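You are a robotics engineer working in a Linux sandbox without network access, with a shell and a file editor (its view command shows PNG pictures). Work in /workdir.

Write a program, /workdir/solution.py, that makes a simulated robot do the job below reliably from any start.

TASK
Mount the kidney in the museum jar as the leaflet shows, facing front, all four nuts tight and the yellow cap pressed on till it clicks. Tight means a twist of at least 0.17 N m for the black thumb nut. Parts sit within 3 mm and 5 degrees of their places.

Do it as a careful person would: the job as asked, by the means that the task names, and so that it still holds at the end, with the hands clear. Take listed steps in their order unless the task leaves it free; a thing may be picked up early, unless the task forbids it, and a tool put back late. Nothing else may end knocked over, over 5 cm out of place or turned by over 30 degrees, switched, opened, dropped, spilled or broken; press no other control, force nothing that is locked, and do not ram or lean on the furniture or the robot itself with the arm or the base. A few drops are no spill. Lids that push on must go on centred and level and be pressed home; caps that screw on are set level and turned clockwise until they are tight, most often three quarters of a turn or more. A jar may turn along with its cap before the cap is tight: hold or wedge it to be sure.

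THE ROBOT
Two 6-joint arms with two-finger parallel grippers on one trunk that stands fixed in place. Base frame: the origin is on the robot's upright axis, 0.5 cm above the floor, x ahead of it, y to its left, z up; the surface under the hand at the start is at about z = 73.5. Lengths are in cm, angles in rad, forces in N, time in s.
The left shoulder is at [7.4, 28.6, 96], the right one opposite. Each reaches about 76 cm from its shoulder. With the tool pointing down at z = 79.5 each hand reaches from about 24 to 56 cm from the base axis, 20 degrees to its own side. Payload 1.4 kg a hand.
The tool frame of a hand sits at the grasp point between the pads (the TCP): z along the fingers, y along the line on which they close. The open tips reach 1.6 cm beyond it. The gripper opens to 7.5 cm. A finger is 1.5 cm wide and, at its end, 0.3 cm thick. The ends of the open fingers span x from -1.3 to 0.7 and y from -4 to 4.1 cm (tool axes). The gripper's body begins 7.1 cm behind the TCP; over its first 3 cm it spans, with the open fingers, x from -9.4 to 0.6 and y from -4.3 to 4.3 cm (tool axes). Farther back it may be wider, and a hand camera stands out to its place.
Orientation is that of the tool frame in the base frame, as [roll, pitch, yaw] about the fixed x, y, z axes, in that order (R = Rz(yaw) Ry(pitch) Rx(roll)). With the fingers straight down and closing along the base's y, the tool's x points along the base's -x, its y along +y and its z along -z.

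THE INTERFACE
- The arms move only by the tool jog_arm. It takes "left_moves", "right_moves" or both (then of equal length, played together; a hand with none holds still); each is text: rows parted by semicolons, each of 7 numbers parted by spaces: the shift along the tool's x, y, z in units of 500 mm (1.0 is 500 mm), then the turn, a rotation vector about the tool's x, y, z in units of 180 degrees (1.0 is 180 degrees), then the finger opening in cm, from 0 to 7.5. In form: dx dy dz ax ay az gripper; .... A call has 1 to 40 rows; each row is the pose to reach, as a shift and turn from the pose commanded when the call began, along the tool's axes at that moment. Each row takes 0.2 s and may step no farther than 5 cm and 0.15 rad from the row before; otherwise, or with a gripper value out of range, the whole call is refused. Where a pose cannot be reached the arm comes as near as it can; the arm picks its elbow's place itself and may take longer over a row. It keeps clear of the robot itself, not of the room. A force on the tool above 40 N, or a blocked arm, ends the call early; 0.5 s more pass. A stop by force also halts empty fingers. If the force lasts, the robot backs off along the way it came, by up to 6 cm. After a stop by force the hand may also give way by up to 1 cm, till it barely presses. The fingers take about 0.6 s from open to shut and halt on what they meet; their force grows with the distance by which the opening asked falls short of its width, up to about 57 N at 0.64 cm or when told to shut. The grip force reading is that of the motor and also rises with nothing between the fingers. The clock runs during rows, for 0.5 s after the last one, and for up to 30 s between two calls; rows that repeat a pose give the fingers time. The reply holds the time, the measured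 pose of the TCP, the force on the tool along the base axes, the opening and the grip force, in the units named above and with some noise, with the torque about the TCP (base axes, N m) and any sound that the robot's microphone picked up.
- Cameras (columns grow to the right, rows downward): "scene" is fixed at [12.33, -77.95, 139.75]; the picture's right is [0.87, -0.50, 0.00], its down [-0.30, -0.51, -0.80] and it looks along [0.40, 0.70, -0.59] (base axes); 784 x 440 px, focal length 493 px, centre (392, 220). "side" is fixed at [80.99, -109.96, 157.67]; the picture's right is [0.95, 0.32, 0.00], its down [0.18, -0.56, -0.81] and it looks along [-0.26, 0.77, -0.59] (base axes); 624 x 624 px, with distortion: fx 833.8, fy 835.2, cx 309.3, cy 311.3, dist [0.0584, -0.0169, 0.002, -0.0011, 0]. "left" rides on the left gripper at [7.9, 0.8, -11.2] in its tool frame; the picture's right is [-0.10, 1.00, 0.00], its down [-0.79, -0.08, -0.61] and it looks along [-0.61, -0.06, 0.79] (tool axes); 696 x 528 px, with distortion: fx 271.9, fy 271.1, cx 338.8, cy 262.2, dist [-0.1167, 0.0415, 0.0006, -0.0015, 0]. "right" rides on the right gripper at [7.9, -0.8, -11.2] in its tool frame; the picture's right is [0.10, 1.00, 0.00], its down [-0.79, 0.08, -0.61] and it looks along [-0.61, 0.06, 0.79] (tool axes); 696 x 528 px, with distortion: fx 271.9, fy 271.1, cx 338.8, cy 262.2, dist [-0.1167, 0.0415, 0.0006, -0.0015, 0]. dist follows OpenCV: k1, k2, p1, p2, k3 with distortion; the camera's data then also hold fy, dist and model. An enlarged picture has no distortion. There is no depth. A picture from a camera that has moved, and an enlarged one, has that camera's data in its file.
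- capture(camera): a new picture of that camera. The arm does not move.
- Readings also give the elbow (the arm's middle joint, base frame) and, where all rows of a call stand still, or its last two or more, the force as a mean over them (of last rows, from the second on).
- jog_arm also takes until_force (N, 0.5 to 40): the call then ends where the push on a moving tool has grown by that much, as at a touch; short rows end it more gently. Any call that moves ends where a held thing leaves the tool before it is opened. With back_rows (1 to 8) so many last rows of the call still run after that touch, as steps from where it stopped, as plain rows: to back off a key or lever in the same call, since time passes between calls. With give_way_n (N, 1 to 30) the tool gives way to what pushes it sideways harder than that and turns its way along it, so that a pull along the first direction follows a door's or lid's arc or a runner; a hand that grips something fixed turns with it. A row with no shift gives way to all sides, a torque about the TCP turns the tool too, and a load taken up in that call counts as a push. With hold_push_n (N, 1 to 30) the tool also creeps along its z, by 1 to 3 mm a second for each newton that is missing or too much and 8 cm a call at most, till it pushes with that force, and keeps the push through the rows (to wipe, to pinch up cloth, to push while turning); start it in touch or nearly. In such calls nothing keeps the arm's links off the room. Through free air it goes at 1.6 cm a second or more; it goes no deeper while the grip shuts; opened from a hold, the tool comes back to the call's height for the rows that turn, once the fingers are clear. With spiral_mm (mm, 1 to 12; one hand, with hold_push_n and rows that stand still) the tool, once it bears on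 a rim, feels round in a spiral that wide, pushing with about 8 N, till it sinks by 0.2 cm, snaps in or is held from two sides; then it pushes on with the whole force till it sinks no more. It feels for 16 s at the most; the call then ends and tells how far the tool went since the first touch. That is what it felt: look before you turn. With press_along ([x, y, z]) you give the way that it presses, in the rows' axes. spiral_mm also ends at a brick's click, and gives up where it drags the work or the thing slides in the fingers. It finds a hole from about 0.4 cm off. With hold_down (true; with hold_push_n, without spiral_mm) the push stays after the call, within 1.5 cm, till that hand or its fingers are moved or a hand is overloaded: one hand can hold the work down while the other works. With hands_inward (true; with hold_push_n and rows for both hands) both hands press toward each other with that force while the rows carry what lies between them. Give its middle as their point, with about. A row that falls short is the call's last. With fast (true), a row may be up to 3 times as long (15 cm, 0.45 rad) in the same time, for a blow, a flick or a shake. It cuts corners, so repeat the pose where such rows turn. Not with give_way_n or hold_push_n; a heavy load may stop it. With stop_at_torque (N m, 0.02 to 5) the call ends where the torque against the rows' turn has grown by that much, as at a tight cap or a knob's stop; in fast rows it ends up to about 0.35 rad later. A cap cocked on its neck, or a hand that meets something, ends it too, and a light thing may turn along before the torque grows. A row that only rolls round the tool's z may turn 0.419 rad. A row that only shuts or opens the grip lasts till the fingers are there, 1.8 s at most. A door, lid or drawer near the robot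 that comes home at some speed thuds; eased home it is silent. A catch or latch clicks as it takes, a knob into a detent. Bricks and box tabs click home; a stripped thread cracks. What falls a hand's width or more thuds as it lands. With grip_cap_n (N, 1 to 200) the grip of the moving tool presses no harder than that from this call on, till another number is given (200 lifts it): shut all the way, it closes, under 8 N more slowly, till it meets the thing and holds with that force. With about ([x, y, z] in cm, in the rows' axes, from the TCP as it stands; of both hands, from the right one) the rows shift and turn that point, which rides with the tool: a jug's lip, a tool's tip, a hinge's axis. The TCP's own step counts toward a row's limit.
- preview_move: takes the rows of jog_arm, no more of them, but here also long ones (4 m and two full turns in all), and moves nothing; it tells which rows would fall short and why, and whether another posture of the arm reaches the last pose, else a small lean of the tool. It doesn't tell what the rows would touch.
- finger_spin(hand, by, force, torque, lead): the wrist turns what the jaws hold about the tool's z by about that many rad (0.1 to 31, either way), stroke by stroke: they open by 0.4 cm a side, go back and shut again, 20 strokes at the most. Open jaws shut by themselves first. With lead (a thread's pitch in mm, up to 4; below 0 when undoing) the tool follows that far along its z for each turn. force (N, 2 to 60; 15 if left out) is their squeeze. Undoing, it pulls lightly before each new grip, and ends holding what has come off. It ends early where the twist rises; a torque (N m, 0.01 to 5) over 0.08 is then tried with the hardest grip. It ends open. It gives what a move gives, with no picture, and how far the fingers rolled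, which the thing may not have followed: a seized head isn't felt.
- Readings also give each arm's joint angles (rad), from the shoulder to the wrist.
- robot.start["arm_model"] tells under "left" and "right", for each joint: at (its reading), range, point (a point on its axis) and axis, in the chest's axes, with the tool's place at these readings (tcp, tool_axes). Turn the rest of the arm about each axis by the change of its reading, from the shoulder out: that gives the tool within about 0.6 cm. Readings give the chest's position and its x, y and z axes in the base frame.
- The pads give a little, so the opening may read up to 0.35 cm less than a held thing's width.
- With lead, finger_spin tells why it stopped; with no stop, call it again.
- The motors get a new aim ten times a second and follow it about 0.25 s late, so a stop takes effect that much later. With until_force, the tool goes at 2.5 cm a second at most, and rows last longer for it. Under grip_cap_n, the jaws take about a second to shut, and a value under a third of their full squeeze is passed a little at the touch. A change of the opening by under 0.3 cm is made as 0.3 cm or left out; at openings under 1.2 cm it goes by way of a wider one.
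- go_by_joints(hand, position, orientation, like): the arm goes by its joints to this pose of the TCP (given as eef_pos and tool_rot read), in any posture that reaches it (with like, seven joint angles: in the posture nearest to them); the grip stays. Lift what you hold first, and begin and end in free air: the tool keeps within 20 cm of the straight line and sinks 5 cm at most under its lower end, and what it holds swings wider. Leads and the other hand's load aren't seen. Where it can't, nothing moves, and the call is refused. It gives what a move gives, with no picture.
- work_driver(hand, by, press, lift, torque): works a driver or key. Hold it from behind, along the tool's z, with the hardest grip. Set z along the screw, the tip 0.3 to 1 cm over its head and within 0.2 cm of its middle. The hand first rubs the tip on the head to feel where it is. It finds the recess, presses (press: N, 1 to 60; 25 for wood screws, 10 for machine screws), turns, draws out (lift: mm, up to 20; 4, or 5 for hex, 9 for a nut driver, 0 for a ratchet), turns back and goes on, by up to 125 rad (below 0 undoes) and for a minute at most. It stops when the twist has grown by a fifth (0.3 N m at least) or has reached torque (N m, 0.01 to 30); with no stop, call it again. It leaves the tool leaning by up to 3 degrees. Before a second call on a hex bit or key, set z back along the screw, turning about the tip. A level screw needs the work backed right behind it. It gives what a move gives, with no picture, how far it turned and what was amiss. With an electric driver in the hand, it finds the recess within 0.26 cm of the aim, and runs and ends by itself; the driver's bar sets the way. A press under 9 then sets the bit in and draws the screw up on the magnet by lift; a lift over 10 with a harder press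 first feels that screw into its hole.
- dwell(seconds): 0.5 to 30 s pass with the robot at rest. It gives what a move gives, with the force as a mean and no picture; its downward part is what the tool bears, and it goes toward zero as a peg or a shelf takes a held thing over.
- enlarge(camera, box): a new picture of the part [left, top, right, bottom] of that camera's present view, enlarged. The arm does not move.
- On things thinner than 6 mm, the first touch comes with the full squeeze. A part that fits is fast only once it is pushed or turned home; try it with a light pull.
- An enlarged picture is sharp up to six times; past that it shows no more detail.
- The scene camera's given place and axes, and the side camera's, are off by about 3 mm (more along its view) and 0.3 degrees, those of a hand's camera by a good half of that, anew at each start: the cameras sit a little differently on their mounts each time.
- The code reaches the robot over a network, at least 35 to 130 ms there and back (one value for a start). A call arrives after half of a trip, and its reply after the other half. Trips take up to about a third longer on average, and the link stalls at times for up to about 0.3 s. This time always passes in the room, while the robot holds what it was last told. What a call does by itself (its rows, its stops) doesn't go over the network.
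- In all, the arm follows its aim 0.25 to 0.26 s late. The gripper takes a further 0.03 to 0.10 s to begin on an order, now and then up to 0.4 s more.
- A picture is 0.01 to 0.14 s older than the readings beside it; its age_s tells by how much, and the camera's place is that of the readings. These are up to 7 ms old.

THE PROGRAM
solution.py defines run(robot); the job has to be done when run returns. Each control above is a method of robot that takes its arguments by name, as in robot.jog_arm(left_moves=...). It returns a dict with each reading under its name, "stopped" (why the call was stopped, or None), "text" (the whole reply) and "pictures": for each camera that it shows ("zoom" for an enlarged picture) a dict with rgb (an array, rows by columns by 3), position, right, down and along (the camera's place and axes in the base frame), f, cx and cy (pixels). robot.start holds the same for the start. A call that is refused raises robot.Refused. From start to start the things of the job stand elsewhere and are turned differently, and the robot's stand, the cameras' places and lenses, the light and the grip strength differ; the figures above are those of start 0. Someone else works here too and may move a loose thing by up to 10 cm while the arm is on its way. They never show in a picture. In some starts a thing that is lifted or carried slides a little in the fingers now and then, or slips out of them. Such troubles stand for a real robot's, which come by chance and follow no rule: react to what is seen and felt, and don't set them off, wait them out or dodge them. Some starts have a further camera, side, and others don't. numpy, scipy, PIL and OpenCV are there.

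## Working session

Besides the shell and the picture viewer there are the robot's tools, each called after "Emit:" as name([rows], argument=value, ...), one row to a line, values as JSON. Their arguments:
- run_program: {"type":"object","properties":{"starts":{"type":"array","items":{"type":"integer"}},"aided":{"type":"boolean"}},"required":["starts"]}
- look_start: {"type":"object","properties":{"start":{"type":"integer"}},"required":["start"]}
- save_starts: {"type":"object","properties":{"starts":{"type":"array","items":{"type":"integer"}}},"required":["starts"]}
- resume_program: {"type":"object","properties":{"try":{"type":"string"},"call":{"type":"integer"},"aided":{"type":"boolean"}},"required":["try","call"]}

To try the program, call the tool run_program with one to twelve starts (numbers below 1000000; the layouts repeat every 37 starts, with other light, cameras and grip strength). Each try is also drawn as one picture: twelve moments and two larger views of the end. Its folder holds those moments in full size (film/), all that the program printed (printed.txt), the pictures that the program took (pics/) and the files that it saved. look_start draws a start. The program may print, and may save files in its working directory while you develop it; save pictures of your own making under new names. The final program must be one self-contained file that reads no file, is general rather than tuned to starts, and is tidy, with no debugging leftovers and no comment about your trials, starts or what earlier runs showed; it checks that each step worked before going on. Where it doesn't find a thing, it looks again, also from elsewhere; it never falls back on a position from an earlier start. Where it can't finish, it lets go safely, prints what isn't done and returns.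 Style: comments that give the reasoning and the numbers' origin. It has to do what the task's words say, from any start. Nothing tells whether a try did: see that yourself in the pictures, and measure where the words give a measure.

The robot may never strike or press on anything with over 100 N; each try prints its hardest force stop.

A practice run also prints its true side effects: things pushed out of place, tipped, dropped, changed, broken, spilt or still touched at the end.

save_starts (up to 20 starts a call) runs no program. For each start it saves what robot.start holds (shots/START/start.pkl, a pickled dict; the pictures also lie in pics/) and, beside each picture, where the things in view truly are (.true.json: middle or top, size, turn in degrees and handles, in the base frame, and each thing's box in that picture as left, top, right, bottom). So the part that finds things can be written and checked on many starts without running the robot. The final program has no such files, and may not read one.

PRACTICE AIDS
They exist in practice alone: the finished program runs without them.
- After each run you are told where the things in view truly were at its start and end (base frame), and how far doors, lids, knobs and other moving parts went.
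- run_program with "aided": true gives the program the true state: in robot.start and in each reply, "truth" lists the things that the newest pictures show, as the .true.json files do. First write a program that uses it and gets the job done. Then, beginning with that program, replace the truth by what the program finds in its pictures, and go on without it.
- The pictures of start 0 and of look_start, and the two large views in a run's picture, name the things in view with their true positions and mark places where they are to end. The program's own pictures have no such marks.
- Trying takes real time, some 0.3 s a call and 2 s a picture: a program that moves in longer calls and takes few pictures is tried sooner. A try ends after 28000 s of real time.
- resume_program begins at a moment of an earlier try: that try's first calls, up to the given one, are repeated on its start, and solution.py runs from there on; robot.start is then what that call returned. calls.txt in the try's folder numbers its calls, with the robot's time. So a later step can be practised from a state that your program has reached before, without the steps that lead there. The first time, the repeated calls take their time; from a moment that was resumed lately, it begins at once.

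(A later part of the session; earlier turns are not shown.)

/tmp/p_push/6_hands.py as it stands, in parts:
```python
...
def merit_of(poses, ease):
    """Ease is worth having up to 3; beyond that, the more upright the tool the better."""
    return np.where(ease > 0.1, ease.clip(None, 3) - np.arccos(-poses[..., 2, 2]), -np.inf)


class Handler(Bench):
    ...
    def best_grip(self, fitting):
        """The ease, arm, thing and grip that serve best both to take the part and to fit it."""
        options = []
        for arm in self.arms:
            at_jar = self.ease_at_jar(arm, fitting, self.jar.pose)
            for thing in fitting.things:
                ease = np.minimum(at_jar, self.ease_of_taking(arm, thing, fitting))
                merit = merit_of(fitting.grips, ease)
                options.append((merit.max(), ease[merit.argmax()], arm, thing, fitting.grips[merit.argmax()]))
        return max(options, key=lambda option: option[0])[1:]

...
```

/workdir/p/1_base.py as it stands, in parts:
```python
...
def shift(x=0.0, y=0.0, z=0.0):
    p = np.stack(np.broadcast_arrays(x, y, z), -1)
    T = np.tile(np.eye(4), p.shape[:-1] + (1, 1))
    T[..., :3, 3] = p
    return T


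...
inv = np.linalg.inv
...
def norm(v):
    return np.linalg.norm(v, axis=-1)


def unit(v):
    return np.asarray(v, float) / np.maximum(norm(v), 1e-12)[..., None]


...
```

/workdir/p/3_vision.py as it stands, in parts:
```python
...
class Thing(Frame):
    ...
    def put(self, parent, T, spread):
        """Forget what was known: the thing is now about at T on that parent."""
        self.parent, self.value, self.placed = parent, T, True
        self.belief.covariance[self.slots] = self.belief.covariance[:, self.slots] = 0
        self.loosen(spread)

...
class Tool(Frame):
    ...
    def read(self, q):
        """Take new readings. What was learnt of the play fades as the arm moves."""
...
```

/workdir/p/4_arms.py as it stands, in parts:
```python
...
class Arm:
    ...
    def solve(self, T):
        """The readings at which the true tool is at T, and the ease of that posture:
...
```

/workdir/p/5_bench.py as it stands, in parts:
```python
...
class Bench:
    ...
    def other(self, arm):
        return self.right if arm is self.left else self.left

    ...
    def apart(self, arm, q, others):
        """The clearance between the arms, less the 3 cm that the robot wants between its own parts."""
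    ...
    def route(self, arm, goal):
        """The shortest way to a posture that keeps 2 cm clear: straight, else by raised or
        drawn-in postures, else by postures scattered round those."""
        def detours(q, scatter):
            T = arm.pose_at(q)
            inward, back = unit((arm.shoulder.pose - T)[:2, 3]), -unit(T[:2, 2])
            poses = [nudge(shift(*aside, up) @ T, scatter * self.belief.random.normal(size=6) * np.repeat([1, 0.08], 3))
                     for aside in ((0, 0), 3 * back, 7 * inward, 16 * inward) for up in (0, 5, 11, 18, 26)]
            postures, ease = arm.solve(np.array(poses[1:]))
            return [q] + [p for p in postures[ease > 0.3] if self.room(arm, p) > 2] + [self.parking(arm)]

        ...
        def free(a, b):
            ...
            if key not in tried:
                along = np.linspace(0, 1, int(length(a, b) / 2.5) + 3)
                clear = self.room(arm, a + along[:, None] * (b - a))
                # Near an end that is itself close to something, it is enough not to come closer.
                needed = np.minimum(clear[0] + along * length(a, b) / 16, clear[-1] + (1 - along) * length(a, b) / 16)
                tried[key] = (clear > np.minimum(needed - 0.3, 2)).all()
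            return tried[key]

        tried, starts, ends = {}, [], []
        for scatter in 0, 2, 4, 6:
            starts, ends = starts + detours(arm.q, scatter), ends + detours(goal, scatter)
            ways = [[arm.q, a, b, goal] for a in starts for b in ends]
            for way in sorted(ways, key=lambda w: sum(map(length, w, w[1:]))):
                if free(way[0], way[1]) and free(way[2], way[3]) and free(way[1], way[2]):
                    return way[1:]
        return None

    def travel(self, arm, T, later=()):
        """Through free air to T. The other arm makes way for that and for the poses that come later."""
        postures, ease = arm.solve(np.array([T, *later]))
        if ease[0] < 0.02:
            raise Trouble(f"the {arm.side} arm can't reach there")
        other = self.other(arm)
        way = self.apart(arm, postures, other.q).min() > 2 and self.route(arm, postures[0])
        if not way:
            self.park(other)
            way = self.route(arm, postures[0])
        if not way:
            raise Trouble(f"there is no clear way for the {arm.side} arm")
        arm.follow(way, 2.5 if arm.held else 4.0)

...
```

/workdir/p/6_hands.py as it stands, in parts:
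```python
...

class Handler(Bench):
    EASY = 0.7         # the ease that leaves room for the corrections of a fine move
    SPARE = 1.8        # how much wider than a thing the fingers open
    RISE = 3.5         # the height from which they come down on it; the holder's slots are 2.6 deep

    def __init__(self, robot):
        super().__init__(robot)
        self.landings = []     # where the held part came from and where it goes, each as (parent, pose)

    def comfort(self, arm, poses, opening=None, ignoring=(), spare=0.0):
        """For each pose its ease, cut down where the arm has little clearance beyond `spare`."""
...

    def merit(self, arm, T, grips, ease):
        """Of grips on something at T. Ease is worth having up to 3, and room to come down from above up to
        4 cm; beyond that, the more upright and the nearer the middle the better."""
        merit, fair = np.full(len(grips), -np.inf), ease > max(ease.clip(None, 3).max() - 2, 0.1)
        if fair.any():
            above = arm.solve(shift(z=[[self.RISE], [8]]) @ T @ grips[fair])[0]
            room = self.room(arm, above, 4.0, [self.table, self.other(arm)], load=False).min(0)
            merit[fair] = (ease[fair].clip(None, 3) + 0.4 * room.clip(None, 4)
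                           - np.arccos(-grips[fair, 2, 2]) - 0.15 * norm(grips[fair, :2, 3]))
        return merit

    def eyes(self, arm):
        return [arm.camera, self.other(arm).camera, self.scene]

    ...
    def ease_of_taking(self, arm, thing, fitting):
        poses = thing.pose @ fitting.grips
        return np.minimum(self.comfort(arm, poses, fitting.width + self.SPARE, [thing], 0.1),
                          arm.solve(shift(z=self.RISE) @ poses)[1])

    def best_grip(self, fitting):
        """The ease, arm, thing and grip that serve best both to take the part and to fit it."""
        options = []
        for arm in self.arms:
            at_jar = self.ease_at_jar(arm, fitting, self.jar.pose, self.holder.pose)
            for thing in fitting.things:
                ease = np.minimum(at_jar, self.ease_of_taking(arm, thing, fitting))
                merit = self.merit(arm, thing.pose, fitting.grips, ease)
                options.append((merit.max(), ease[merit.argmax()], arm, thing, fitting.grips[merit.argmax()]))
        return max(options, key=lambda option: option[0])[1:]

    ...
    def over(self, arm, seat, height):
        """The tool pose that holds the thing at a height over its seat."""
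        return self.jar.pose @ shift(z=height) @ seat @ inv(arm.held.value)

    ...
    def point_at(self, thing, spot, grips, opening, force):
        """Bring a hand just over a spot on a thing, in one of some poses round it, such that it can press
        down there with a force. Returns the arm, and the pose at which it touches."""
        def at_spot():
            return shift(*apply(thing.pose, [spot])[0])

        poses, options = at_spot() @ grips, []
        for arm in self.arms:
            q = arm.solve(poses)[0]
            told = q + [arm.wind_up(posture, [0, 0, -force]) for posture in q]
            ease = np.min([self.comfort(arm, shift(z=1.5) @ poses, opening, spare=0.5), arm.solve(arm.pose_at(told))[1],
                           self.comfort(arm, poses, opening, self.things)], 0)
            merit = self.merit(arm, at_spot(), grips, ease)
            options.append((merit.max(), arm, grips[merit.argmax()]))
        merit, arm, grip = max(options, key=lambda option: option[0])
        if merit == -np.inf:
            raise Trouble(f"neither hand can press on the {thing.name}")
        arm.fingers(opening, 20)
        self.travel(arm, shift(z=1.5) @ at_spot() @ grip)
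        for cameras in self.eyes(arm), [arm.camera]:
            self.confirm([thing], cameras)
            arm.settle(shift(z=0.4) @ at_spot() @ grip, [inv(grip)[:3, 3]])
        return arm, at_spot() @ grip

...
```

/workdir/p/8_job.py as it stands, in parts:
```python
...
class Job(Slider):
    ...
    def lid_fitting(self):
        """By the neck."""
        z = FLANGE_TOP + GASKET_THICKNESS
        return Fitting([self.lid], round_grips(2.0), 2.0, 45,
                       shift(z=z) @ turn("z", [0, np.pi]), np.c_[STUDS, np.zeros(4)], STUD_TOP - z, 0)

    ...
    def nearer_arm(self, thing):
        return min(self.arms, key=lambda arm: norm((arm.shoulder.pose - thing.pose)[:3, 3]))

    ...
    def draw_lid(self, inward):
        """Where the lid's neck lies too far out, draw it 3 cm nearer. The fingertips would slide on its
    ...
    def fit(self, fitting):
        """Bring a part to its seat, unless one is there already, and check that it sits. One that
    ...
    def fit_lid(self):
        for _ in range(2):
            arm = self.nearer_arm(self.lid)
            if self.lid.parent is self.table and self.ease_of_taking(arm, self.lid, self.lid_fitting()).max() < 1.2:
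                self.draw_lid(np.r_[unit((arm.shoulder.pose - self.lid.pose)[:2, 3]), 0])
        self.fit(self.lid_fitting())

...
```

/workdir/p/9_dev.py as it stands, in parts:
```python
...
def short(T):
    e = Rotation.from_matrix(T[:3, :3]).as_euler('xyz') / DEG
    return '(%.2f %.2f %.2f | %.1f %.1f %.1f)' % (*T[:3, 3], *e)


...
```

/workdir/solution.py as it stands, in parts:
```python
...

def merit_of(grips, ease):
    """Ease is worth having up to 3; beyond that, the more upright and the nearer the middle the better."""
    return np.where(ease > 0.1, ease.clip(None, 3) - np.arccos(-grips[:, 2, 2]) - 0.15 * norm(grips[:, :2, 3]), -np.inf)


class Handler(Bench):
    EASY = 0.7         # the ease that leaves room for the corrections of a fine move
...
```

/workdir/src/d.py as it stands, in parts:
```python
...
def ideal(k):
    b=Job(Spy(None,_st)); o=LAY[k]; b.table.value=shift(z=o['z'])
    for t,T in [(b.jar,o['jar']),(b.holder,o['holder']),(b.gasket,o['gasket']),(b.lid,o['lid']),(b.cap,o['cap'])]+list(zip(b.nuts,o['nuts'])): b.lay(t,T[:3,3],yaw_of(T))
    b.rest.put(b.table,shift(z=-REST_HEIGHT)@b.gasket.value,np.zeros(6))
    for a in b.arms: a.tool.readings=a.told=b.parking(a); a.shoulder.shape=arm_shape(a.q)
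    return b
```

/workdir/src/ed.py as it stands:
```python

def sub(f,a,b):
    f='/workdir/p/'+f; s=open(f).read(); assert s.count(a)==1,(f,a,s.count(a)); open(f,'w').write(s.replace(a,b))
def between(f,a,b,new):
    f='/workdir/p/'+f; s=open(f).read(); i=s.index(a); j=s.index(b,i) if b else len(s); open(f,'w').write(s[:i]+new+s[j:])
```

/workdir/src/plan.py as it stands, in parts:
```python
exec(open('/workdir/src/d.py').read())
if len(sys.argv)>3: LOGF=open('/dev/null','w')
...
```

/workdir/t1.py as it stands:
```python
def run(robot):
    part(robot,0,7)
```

```bash
cd /workdir && cat > /tmp/e.py <<'E'
exec(open('/workdir/src/ed.py').read())
between('6_hands.py','    def merit(self','    def eyes','''    def from_above(self, arm, poses, ease):
        """The ease of poses, cut down where the arm has less than 4 cm of room to come down to them."""
        ease, fair = np.minimum(ease, arm.solve(shift(z=self.RISE) @ poses)[1]), ease > 0
        if fair.any():
            above = arm.solve(shift(z=[[self.RISE], [2 * self.RISE]]) @ poses[fair])[0]
            room = self.room(arm, above, 4.0, [self.table, self.other(arm)], load=False).min(0)
            ease[fair] = np.minimum(ease[fair], 1.6 * np.sqrt(room.clip(0.5, None) - 0.5))
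        return ease

''')
sub('6_hands.py','class Handler(Bench):','''def merit_of(grips, ease):
    """Ease is worth having up to 3; beyond that, the more upright and the nearer the middle the better."""
    return np.where(ease > 0.1, ease.clip(None, 3) - np.arccos(-grips[:, 2, 2]) - 0.15 * norm(grips[:, :2, 3]), -np.inf)


class Handler(Bench):''')
sub('6_hands.py','self.merit(arm, thing.pose, fitting.grips, ease)','merit_of(fitting.grips, ease)')
sub('6_hands.py','self.merit(arm, at_spot(), grips, ease)','merit_of(grips, self.from_above(arm, poses, ease))')
sub('6_hands.py','''        return np.minimum(self.comfort(arm, poses, fitting.width + self.SPARE, [thing], 0.1),
                          arm.solve(shift(z=self.RISE) @ poses)[1])''','''        return self.from_above(arm, poses, self.comfort(arm, poses, fitting.width + self.SPARE, [thing], 0.1))''')
sub('8_job.py','''        for _ in range(2):
            arm = self.nearer_arm(self.lid)
            if self.lid.parent is self.table and self.ease_of_taking(arm, self.lid, self.lid_fitting()).max() < 1.2:
                self.draw_lid(np.r_[unit((arm.shoulder.pose - self.lid.pose)[:2, 3]), 0])
        self.fit(self.lid_fitting())''','''        arm, fitting = self.nearer_arm(self.lid), self.lid_fitting()
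        for _ in range(3):
            ease = self.comfort(arm, self.lid.pose @ fitting.grips, ignoring=self.things, spare=0.1)
            if self.lid.parent is self.table and ease.max() < 1.0:
                self.draw_lid(np.r_[unit((arm.shoulder.pose - self.lid.pose)[:2, 3]), 0])
        self.fit(fitting)''')
E
python3 /tmp/e.py; time Q=1 ./pl > /tmp/pl.txt; grep -E "FAIL|NOWAY|ROOM|^29|^30|^33|^11|^10" /tmp/pl.txt; ./mk t1.py
```

```text
 5 H l54:2.5/2.9 l51:2.4/2.7   J  l33:1.7/2.5 FAIL | 2s
10 H l87:0.7/0.8 l69:2.5/4.1   J  l28:1.7/2.1 r32:2.0/2.2 | 2s
11 H l66:1.0/1.1 l66:2.5/3.2   J  r15:1.8/3.0 r20:2.1/3.2 | 2s
23 H hl-4.2:52 l84:2.6/2.5 l78:2.5/2.9 (0.4   8) (0.4   8) J  r25:1.8/3.9 r52:0.5/4.8 NOWAY2 | 10s
29 H hl-4.2:49 l75:2.5/2.3 l66:2.5/3.2 (0.3  43) hl-2.8:37 (0.3   2) J  l33:1.7/2.2 r24:2.1/2.3 | 9s
30 H jl-3.0:52 r81:1.0/1.2 hl-4.2:55 l75:2.5/4.3 (0.5  17) (0.5  17) J(0.1   8) (0.1   8) r28:1.7/3.1 r24:2.1/2.1 | 7s
33 H jl-3.0:61 hl-4.2:49 l81:2.5/3.0 l66:2.5/3.3 (2.3  38) hl-2.8:43 (0.4  -0) J(0.4  13) (0.4  13) r18:1.8/3.0 r20:2.1/5.0 | 10s
real	2m53.533s
user	4m29.517s
sys	0m29.771s
```

```bash
cd /workdir && cat > /tmp/e.py <<'E'
exec(open('/workdir/src/ed.py').read())
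sub('6_hands.py','def from_above(self, arm, poses, ease):','def from_above(self, arm, thing, poses, ease):')
sub('6_hands.py','The ease of poses, cut down where','The ease of poses at a thing, cut down where')
sub('6_hands.py','self.room(arm, above, 4.0, [self.table,','self.room(arm, above, 4.0, [thing, self.table,')
sub('6_hands.py','self.from_above(arm, poses, ease)','self.from_above(arm, thing, poses, ease)')
sub('6_hands.py','self.from_above(arm, poses, self.comfort','self.from_above(arm, thing, poses, self.comfort')
E
python3 /tmp/e.py; Q=1 python3 src/plan.py 33 23 30;  cat > src/e14.py <<'E'
exec(open('/workdir/src/d.py').read())
b=ideal(23); f=b.lid_fitting(); e,arm,t,g=b.best_grip(f)
print(short(t.pose),short(b.jar.pose),short(g))
P=t.pose; t.put(arm.tool,inv(g),np.zeros(6)); arm.held=t
for h in 0,1,2,3.5,6,9,14,21,29:
    q,e=arm.solve(shift(z=h)@P@g); print(h,e,b.room(arm,q,2,[b.left,b.table]),b.apart(arm,q,b.left.q))
for s in f.seats:
    goal,e=arm.solve(b.over(arm,s,f.entry+1.5)); print(goal,e,b.room(arm,goal))
E
python3 src/e14.py
```

```text
33 H jl-3.0:61 hl-4.2:49 l87:2.5/2.6 l66:3.8/3.0 (2.0  36) hl-2.8:40 (0.4  -1) J(0.0  13) (0.0  13) r18:1.8/2.9 r20:3.8/3.3 | 10s
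23 H hl-4.2:52 l81:2.8/2.6 l78:3.7/2.9 (0.4   8) (0.4   8) J(0.0  -0) (0.0  -0) r25:1.8/3.9 r52:0.5/4.8 NOWAY2 | 11s
30 H jl-3.0:52 r81:0.8/1.3 hl-4.2:55 l75:2.6/4.4 (0.2  16) (0.2  16) J(0.6   7) (0.6   7) r28:1.7/3.5 r28:3.8/3.1 | 7s
(70.50 -9.50 73.00 | 0.0 0.0 175.0) (53.30 -11.00 73.00 | 0.0 0.0 -96.0) (0.48 0.66 2.58 | 180.0 52.0 54.0)
0 0.4731975929534826 0.5221055293039236 51.20178556809367
1 0.49314127799042495 1.3419155782304353 50.982663185409194
2 0.4938656893910789 2.2104260159236904 50.7901070720833
3.5 0.4589339600161324 2.9284662611656955 50.55142124089093
6 0.30532828737475626 2.845312165078723 50.31178832289976
9 -0.3552581438102176 1.11389250155437 50.807360864294694
14 -0.9833439216248436 1.97843699893337 49.89378253993795
21 -3.065842345795893 3.668439313210313 48.71808818354913
29 -6.396220376340722 5.999999999999999 47.56048707689918
[ 0.21  1.28 -1.33  2.27  0.69 -2.44] -10.159521582797481 -0.13691740722013268
[ 0.6   0.73 -0.46  0.99 -0.87  1.19] 4.759245194060668 1.8900618227200259
```

```bash
cd /workdir && cat > /tmp/e.py <<'E'
exec(open('/workdir/src/ed.py').read())
between('5_bench.py','        tried, starts, ends = {}','    def travel','''        def open_path(path):
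            return all(map(free, path, path[1:]))

        tried, starts, ends = {}, [[arm.q]], [[goal]]
        for scatter in [0] + [3] * 7:
            for paths in starts, ends:
                paths[:] = filter(open_path, paths)
                path = paths[self.belief.random.integers(len(paths))]
                paths += [path + [q] for q in detours(path[-1], scatter)]
            ways = sorted(((a + b[::-1], a, b) for a in starts for b in ends), key=lambda w: sum(map(length, w[0], w[0][1:])))
            budget = len(tried) + 200
            for way, a, b in ways:
                if len(tried) < budget and open_path(a) and open_path(b) and free(a[-1], b[-1]):
                    return way[1:]
        return None

''')
sub('5_bench.py','''            return [q] + [p for p in postures[ease > 0.3]''','''            return [p for p in postures[ease > 0.3]''')
sub('5_bench.py','''        """The shortest way to a posture that keeps 2 cm clear: straight, else by raised or
        drawn-in postures, else by postures scattered round those."""''','''        """A short way to a posture that keeps 2 cm clear: straight, else by raised or drawn-in
        postures, else by paths that branch out at random from both ends."""''')
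E
python3 /tmp/e.py; Q=1 python3 src/plan.py 23 9 27; ./mk t1.py
```

```text
23 H hl-4.2:52 l81:2.8/2.6 l78:3.8/2.9 (0.0   9) (0.0   9) J(0.0  -0) (0.0  -0) r25:1.8/3.9 r52:0.5/4.8 | 10s
 9 H hl-4.2:55 l84:2.0/1.4 l81:2.7/2.0 (2.8  48) hl-2.8:40 (0.4  -1) J(0.0  -0) (0.0  -0) l52:1.7/1.5 r56:0.7/0.3 | 9s
27 H jl-3.0:52 hl-4.2:52 l81:2.4/2.8 l72:3.8/2.9 (0.6  23) hl-2.8:43 (0.2  -0) J(0.4  16) (0.4  16) l43:1.7/2.1 r52:1.7/1.8 | 9s
```

```bash
cd /workdir && ls && wc -l p/*.py && cat t1.py && tail -30 solution.py
```

```text
L
__pycache__
m
mk
p
pics
pl
runs
shots
solution.py
src
start0
t1.py
t2.py
t3.py
t4.py
v
   159 p/1_base.py
   247 p/2_shapes.py
   465 p/3_vision.py
   199 p/4_arms.py
   270 p/5_bench.py
   242 p/6_hands.py
   161 p/7_slide.py
   374 p/8_job.py
   145 p/9_dev.py
  2262 total
def run(robot):
    part(robot,0,7)
    for a, (told, trim, o, h, q) in zip(b.arms, st['arms']): a.told, a.trim, a.opening, a.held, a.tool.slack = told, trim, o, None if h is None else F[h], q if np.ndim(q) == 0 else 0
    b.homes = {F[i]: T for i, T in st['homes'].items()}
    DEV['calls'], DEV['n'] = st['calls'], st['n']
    for t, k in zip(b.things, st.get('tracked', [])): t.tracked = k
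    return b



_attempt = Job.attempt


def attempt(s, step):
    DEV['step'] = DEV.get('step', -1) + 1
    log('===== STEP', DEV['step'], list(s.steps())[DEV['step']][0], 'clock', DEV['clock'])
    if DEV['step'] > 1: checkpoint(s, '%02d' % DEV['step'])
    return _attempt(s, step)


Job.attempt = attempt


def part(robot, first, last, cp=None):
    b = revive(robot, cp) if cp else Job(robot); DEV['step'] = first - 1
    for name, step in list(b.steps())[first:last + 1]:
        if not b.attempt(step): print('FAILED', name); break
    else: checkpoint(b, '%02d' % (last + 1))
    return b

def run(robot):
    part(robot,0,7)
```

```bash
cd /workdir && ./mk t1.py && python3 -c "import ast;ast.parse(open('solution.py').read())" && echo ok
```

```text
ok
```

Emit:
run_program(starts=[1,2,3,4,6,7,28,11])

```text
start 1: the program ran to its end; ended at 1172 s after 1259 calls; force stops 0; side effects: jar gasket is still touched; picture: runs/040_start1/film.png
truly, at the start (base frame, cm): blue backing plate middle [60.4, 19.0, 80.7], turned -66.0 degrees; kidney mount middle [53.9, 16.1, 80.7], turned -66.0 degrees; red fibre gasket middle [38.1, 20.3, 75.9], turned -87.0 degrees; clear jar lid middle [65.1, -30.7, 75.8], turned 169.0 degrees; black thumb nut middle [34.9, -16.2, 75.0], turned 149.0 degrees; black thumb nut middle [40.0, -24.8, 75.0], turned -8.0 degrees; black thumb nut middle [47.5, -26.7, 75.0], turned -2.0 degrees; black thumb nut middle [43.7, -30.6, 75.0], turned -1.0 degrees; yellow filler cap middle [51.1, -34.7, 75.1], turned 16.0 degrees; gasket rest middle [38.1, 20.3, 75.0], turned -87.0 degrees; museum jar middle [53.6, -7.4, 82.7], turned -79.0 degrees; plate holder middle [57.1, 17.5, 76.0], turned -66.0 degrees
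truly, at the end (base frame, cm): blue backing plate middle [55.5, -6.9, 82.1], turned -79.0 degrees; kidney mount middle [53.0, -7.6, 82.1], turned -79.0 degrees; red fibre gasket middle [53.6, -7.4, 91.7], turned -79.0 degrees; clear jar lid middle [65.1, -30.7, 75.8], turned 169.0 degrees; black thumb nut middle [34.9, -16.2, 75.0], turned 149.0 degrees; black thumb nut middle [40.0, -24.8, 75.0], turned -8.0 degrees; black thumb nut middle [47.5, -26.7, 75.0], turned -2.0 degrees; black thumb nut middle [43.7, -30.6, 75.0], turned -1.0 degrees; yellow filler cap middle [51.1, -34.7, 75.1], turned 16.0 degrees; museum jar middle [53.6, -7.4, 82.7], turned -79.0 degrees; plate holder middle [57.0, 17.6, 76.0], turned -66.0 degrees; gasket rest middle [38.1, 20.3, 75.0], turned -87.0 degrees
Mishap: the gasket won't go down
Mishap: the gasket won't go down
Mishap: the gasket won't go down
Mishap: the gasket won't go down
Mishap: the gasket won't go down
FAILED the gasket on the jar

start 2: the program ran to its end; ended at 358 s after 325 calls; force stops 0; side effects: none; picture: runs/040_start2/film.png
truly, at the start (base frame, cm): blue backing plate middle [64.3, 24.2, 79.4], turned -83.0 degrees; kidney mount middle [57.3, 23.4, 79.4], turned -83.0 degrees; red fibre gasket middle [40.3, 19.0, 74.6], turned -92.0 degrees; clear jar lid middle [62.9, -30.3, 74.4], turned -54.0 degrees; black thumb nut middle [42.1, -4.7, 73.7], turned 30.0 degrees; black thumb nut middle [35.4, -24.3, 73.7], turned -110.0 degrees; black thumb nut middle [50.9, -17.0, 73.7], turned -13.0 degrees; black thumb nut middle [43.4, -12.8, 73.7], turned -28.0 degrees; yellow filler cap middle [42.7, -28.0, 73.8], turned -36.0 degrees; gasket rest middle [40.3, 19.0, 73.7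], turned -92.0 degrees; museum jar middle [54.3, -0.4, 81.4], turned -90.0 degrees; plate holder middle [60.7, 23.8, 74.7], turned -83.0 degrees; molar tooth middle [60.4, -59.7, 76.3], turned -90.0 degrees
truly, at the end (base frame, cm): blue backing plate middle [56.2, -0.4, 80.8], turned -90.0 degrees; kidney mount middle [53.7, -0.3, 80.8], turned -89.0 degrees; red fibre gasket middle [54.4, -0.4, 87.2], turned -90.0 degrees; clear jar lid middle [54.4, -0.3, 88.8], turned -90.0 degrees; black thumb nut middle [42.1, -4.7, 73.7], turned 30.0 degrees; black thumb nut middle [35.4, -24.3, 73.7], turned -110.0 degrees; black thumb nut middle [50.9, -17.0, 73.7], turned -13.0 degrees; black thumb nut middle [43.4, -12.8, 73.7], turned -28.0 degrees; yellow filler cap middle [42.7, -28.0, 73.8], turned -36.0 degrees; museum jar middle [54.3, -0.4, 81.4], turned -90.0 degrees; gasket rest middle [40.3, 19.0, 73.7], turned -92.0 degrees; plate holder middle [60.4, 23.5, 74.7], turned -72.0 degrees; leaflet middle [89.3, -22.4, 86.3], turned -103.0 degrees

start 3: the program ran to its end; ended at 426 s after 372 calls; force stops 0; side effects: none; picture: runs/040_start3/film.png
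truly, at the start (base frame, cm): blue backing plate middle [68.9, 21.7, 81.2], turned -94.0 degrees; kidney mount middle [61.8, 22.2, 81.2], turned -94.0 degrees; red fibre gasket middle [35.8, 31.5, 76.4], turned -119.0 degrees; clear jar lid middle [59.5, -14.2, 76.2], turned -155.0 degrees; black thumb nut middle [39.4, -12.5, 75.5], turned 24.0 degrees; black thumb nut middle [35.1, -22.7, 75.5], turned 9.0 degrees; black thumb nut middle [35.5, -2.5, 75.5], turned -37.0 degrees; black thumb nut middle [31.9, -8.2, 75.5], turned -21.0 degrees; yellow filler cap middle [37.3, -33.1, 75.6], turned -45.0 degrees; museum jar middle [49.9, 5.3, 83.2], turned -82.0 degrees; gasket rest middle [35.8, 31.5, 75.5], turned -119.0 degrees
truly, at the end (base frame, cm): blue backing plate middle [51.8, 5.5, 82.6], turned -82.0 degrees; kidney mount middle [49.3, 5.2, 82.6], turned -82.0 degrees; red fibre gasket middle [49.9, 5.4, 89.0], turned 98.0 degrees; clear jar lid middle [49.9, 5.3, 90.6], turned -82.0 degrees; black thumb nut middle [39.4, -12.5, 75.5], turned 24.0 degrees; black thumb nut middle [35.1, -22.7, 75.5], turned 9.0 degrees; black thumb nut middle [35.5, -2.5, 75.5], turned -37.0 degrees; black thumb nut middle [31.9, -8.2, 75.5], turned -21.0 degrees; yellow filler cap middle [37.3, -33.1, 75.6], turned -45.0 degrees; museum jar middle [49.9, 5.3, 83.2], turned -82.0 degrees; plate holder middle [65.0, 22.1, 76.5], turned -94.0 degrees; gasket rest middle [35.8, 31.5, 75.5], turned -119.0 degrees; leaflet middle [82.3, -10.7, 88.1], turned -75.0 degrees

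start 4: the program ran to its end; ended at 487 s after 402 calls; force stops 0; side effects: none; picture: runs/040_start4/film.png
truly, at the start (base frame, cm): blue backing plate middle [64.5, 33.5, 80.6], turned -89.0 degrees; kidney mount middle [57.4, 33.4, 80.6], turned -89.0 degrees; red fibre gasket middle [39.6, 35.5, 75.8], turned -43.0 degrees; clear jar lid middle [60.5, -10.9, 75.6], turned -92.0 degrees; black thumb nut middle [39.5, -3.1, 74.9], turned 3.0 degrees; black thumb nut middle [35.7, -12.3, 74.9], turned 26.0 degrees; black thumb nut middle [48.3, -7.5, 74.9], turned 14.0 degrees; black thumb nut middle [41.2, -9.3, 74.9], turned 32.0 degrees; yellow filler cap middle [40.1, -17.1, 75.0], turned 80.0 degrees; museum jar middle [51.3, 9.1, 82.6], turned -75.0 degrees; gasket rest middle [39.6, 35.5, 74.9], turned -43.0 degrees; plate holder middle [60.9, 33.5, 75.9], turned -89.0 degrees
truly, at the end (base frame, cm): blue backing plate middle [53.2, 9.5, 82.0], turned -75.0 degrees; kidney mount middle [50.6, 8.9, 82.0], turned -75.0 degrees; red fibre gasket middle [51.3, 9.1, 88.4], turned -75.0 degrees; clear jar lid middle [51.3, 9.1, 90.0], turned -75.0 degrees; black thumb nut middle [39.5, -3.1, 74.9], turned 3.0 degrees; black thumb nut middle [35.7, -12.3, 74.9], turned 26.0 degrees; black thumb nut middle [48.3, -7.5, 74.9], turned 14.0 degrees; black thumb nut middle [41.2, -9.3, 74.9], turned 32.0 degrees; yellow filler cap middle [40.1, -17.1, 75.0], turned 80.0 degrees; museum jar middle [51.3, 9.1, 82.6], turned -75.0 degrees; plate holder middle [60.4, 33.3, 75.9], turned -87.0 degrees; gasket rest middle [39.6, 35.5, 74.9], turned -43.0 degrees; leaflet middle [91.1, 1.3, 87.5], turned -67.0 degrees

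start 6: the program ran to its end; ended at 420 s after 389 calls; force stops 0; side effects: none; picture: runs/040_start6/film.png
truly, at the start (base frame, cm): blue backing plate middle [70.9, 27.8, 80.3], turned -88.0 degrees; kidney mount middle [63.8, 27.6, 80.3], turned -88.0 degrees; red fibre gasket middle [48.0, 32.0, 75.5], turned -72.0 degrees; clear jar lid middle [59.3, -14.0, 75.3], turned -98.0 degrees; black thumb nut middle [38.3, -8.7, 74.6], turned 0.0 degrees; black thumb nut middle [41.7, -15.2, 74.6], turned -18.0 degrees; black thumb nut middle [40.2, 2.7, 74.6], turned -66.0 degrees; black thumb nut middle [45.4, -4.9, 74.6], turned 8.0 degrees; yellow filler cap middle [40.2, -22.4, 74.7], turned 103.0 degrees; gasket rest middle [48.0, 32.0, 74.6], turned -72.0 degrees; museum jar middle [55.9, 9.0, 82.2], turned -90.0 degrees; plate holder middle [67.3, 27.7, 75.6], turned -88.0 degrees
truly, at the end (base frame, cm): blue backing plate middle [57.9, 9.0, 81.7], turned -90.0 degrees; kidney mount middle [55.3, 9.0, 81.7], turned -90.0 degrees; red fibre gasket middle [56.0, 9.0, 88.1], turned -90.0 degrees; clear jar lid middle [55.9, 9.0, 89.7], turned -90.0 degrees; black thumb nut middle [38.3, -8.7, 74.6], turned 0.0 degrees; black thumb nut middle [41.7, -15.2, 74.6], turned -18.0 degrees; black thumb nut middle [40.2, 2.7, 74.6], turned -66.0 degrees; black thumb nut middle [45.4, -4.9, 74.6], turned 8.0 degrees; yellow filler cap middle [40.2, -22.4, 74.7], turned 103.0 degrees; museum jar middle [55.9, 9.0, 82.2], turned -90.0 degrees; plate holder middle [67.3, 27.6, 75.6], turned -90.0 degrees; gasket rest middle [48.0, 32.0, 74.6], turned -72.0 degrees; leaflet middle [85.8, -14.0, 87.2], turned -72.0 degrees

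start 7: the program ran to its end; ended at 348 s after 300 calls; force stops 0; side effects: none; picture: runs/040_start7/film.png
truly, at the start (base frame, cm): blue backing plate middle [66.4, 21.6, 80.1], turned -81.0 degrees; kidney mount middle [59.4, 20.4, 80.1], turned -81.0 degrees; red fibre gasket middle [39.4, 30.3, 75.3], turned -111.0 degrees; clear jar lid middle [55.4, -32.8, 75.1], turned 145.0 degrees; black thumb nut middle [35.3, -14.9, 74.4], turned 17.0 degrees; black thumb nut middle [31.0, -8.3, 74.4], turned 56.0 degrees; black thumb nut middle [42.0, -13.4, 74.4], turned 124.0 degrees; black thumb nut middle [30.3, -16.2, 74.4], turned -31.0 degrees; yellow filler cap middle [41.9, -23.2, 74.5], turned -16.0 degrees; museum jar middle [49.7, 1.4, 82.1], turned -92.0 degrees; gasket rest middle [39.4, 30.3, 74.4], turned -111.0 degrees; plate holder middle [62.9, 21.0, 75.4], turned -81.0 degrees
truly, at the end (base frame, cm): blue backing plate middle [51.6, 1.2, 81.5], turned -92.0 degrees; kidney mount middle [49.1, 1.4, 81.5], turned -92.0 degrees; red fibre gasket middle [49.6, 1.3, 87.9], turned 88.0 degrees; clear jar lid middle [49.7, 1.4, 89.5], turned -92.0 degrees; black thumb nut middle [35.3, -14.9, 74.4], turned 17.0 degrees; black thumb nut middle [31.0, -8.3, 74.4], turned 56.0 degrees; black thumb nut middle [42.0, -13.4, 74.4], turned 124.0 degrees; black thumb nut middle [30.3, -16.2, 74.4], turned -31.0 degrees; yellow filler cap middle [41.9, -23.2, 74.5], turned -16.0 degrees; museum jar middle [49.7, 1.4, 82.1], turned -92.0 degrees; plate holder middle [62.6, 20.6, 75.4], turned -65.0 degrees; gasket rest middle [39.4, 30.3, 74.4], turned -111.0 degrees; leaflet middle [88.7, -15.5, 87.0], turned -86.0 degrees

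start 28: the program ran to its end; ended at 477 s after 453 calls; force stops 0; side effects: none; picture: runs/040_start28/film.png
truly, at the start (base frame, cm): blue backing plate middle [72.7, 16.9, 81.4], turned -111.0 degrees; kidney mount middle [66.1, 19.4, 81.3], turned -111.0 degrees; red fibre gasket middle [52.0, 20.8, 76.6], turned -127.0 degrees; clear jar lid middle [56.4, -26.4, 76.4], turned 66.0 degrees; black thumb nut middle [38.4, -12.0, 75.7], turned 18.0 degrees; black thumb nut middle [31.8, -13.3, 75.7], turned -23.0 degrees; black thumb nut middle [34.0, -7.0, 75.7], turned -9.0 degrees; black thumb nut middle [38.7, -18.0, 75.7], turned 2.0 degrees; yellow filler cap middle [38.7, -29.7, 75.8], turned -11.0 degrees; museum jar middle [52.5, -1.6, 83.3], turned -98.0 degrees; gasket rest middle [52.0, 20.8, 75.7], turned -127.0 degrees
truly, at the end (base frame, cm): blue backing plate middle [53.9, -1.6, 82.8], turned -90.0 degrees; kidney mount middle [51.4, -1.6, 82.8], turned -90.0 degrees; red fibre gasket middle [51.9, -1.5, 89.2], turned -90.0 degrees; clear jar lid middle [52.0, -1.4, 90.8], turned 90.0 degrees; black thumb nut middle [38.4, -12.0, 75.7], turned 18.0 degrees; black thumb nut middle [31.8, -13.3, 75.7], turned -23.0 degrees; black thumb nut middle [34.0, -7.0, 75.7], turned -9.0 degrees; black thumb nut middle [38.7, -18.0, 75.7], turned 2.0 degrees; yellow filler cap middle [38.7, -29.7, 75.8], turned -11.0 degrees; museum jar middle [51.9, -1.5, 83.3], turned -90.0 degrees; gasket rest middle [52.0, 20.8, 75.7], turned -127.0 degrees; plate holder middle [68.9, 18.4, 76.7], turned -108.0 degrees; leaflet middle [78.9, -33.3, 88.2], turned -111.0 degrees

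start 11: the program ran to its end; ended at 299 s after 261 calls; force stops 0; side effects: none; picture: runs/040_start11/film.png
truly, at the start (base frame, cm): blue backing plate middle [56.8, 16.5, 80.8], turned -93.0 degrees; kidney mount middle [49.8, 16.8, 80.8], turned -93.0 degrees; red fibre gasket middle [38.1, 13.2, 76.0], turned -96.0 degrees; clear jar lid middle [51.5, -31.5, 75.9], turned 99.0 degrees; black thumb nut middle [28.8, -23.3, 75.1], turned 23.0 degrees; black thumb nut middle [34.0, -35.2, 75.1], turned 0.0 degrees; black thumb nut middle [34.6, -25.3, 75.1], turned 77.0 degrees; black thumb nut middle [38.0, -30.5, 75.1], turned -30.0 degrees; yellow filler cap middle [42.4, -44.3, 75.2], turned 134.0 degrees; gasket rest middle [38.1, 13.2, 75.1], turned -96.0 degrees; museum jar middle [48.2, -7.5, 82.8], turned -96.0 degrees; plate holder middle [53.3, 16.7, 76.1], turned -93.0 degrees
truly, at the end (base frame, cm): blue backing plate middle [50.1, -7.8, 82.2], turned -95.0 degrees; kidney mount middle [47.5, -7.4, 82.2], turned -95.0 degrees; red fibre gasket middle [48.1, -7.6, 88.6], turned -95.0 degrees; clear jar lid middle [48.1, -7.5, 90.3], turned 85.0 degrees; black thumb nut middle [28.8, -23.3, 75.1], turned 23.0 degrees; black thumb nut middle [34.0, -35.2, 75.1], turned 0.0 degrees; black thumb nut middle [34.6, -25.3, 75.1], turned 77.0 degrees; black thumb nut middle [38.0, -30.5, 75.1], turned -30.0 degrees; yellow filler cap middle [42.4, -44.3, 75.2], turned 134.0 degrees; museum jar middle [48.2, -7.5, 82.8], turned -96.0 degrees; gasket rest middle [38.1, 13.2, 75.1], turned -96.0 degrees; plate holder middle [53.2, 16.7, 76.1], turned -93.0 degrees; leaflet middle [82.9, -26.3, 87.7], turned -77.0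 degrees
```

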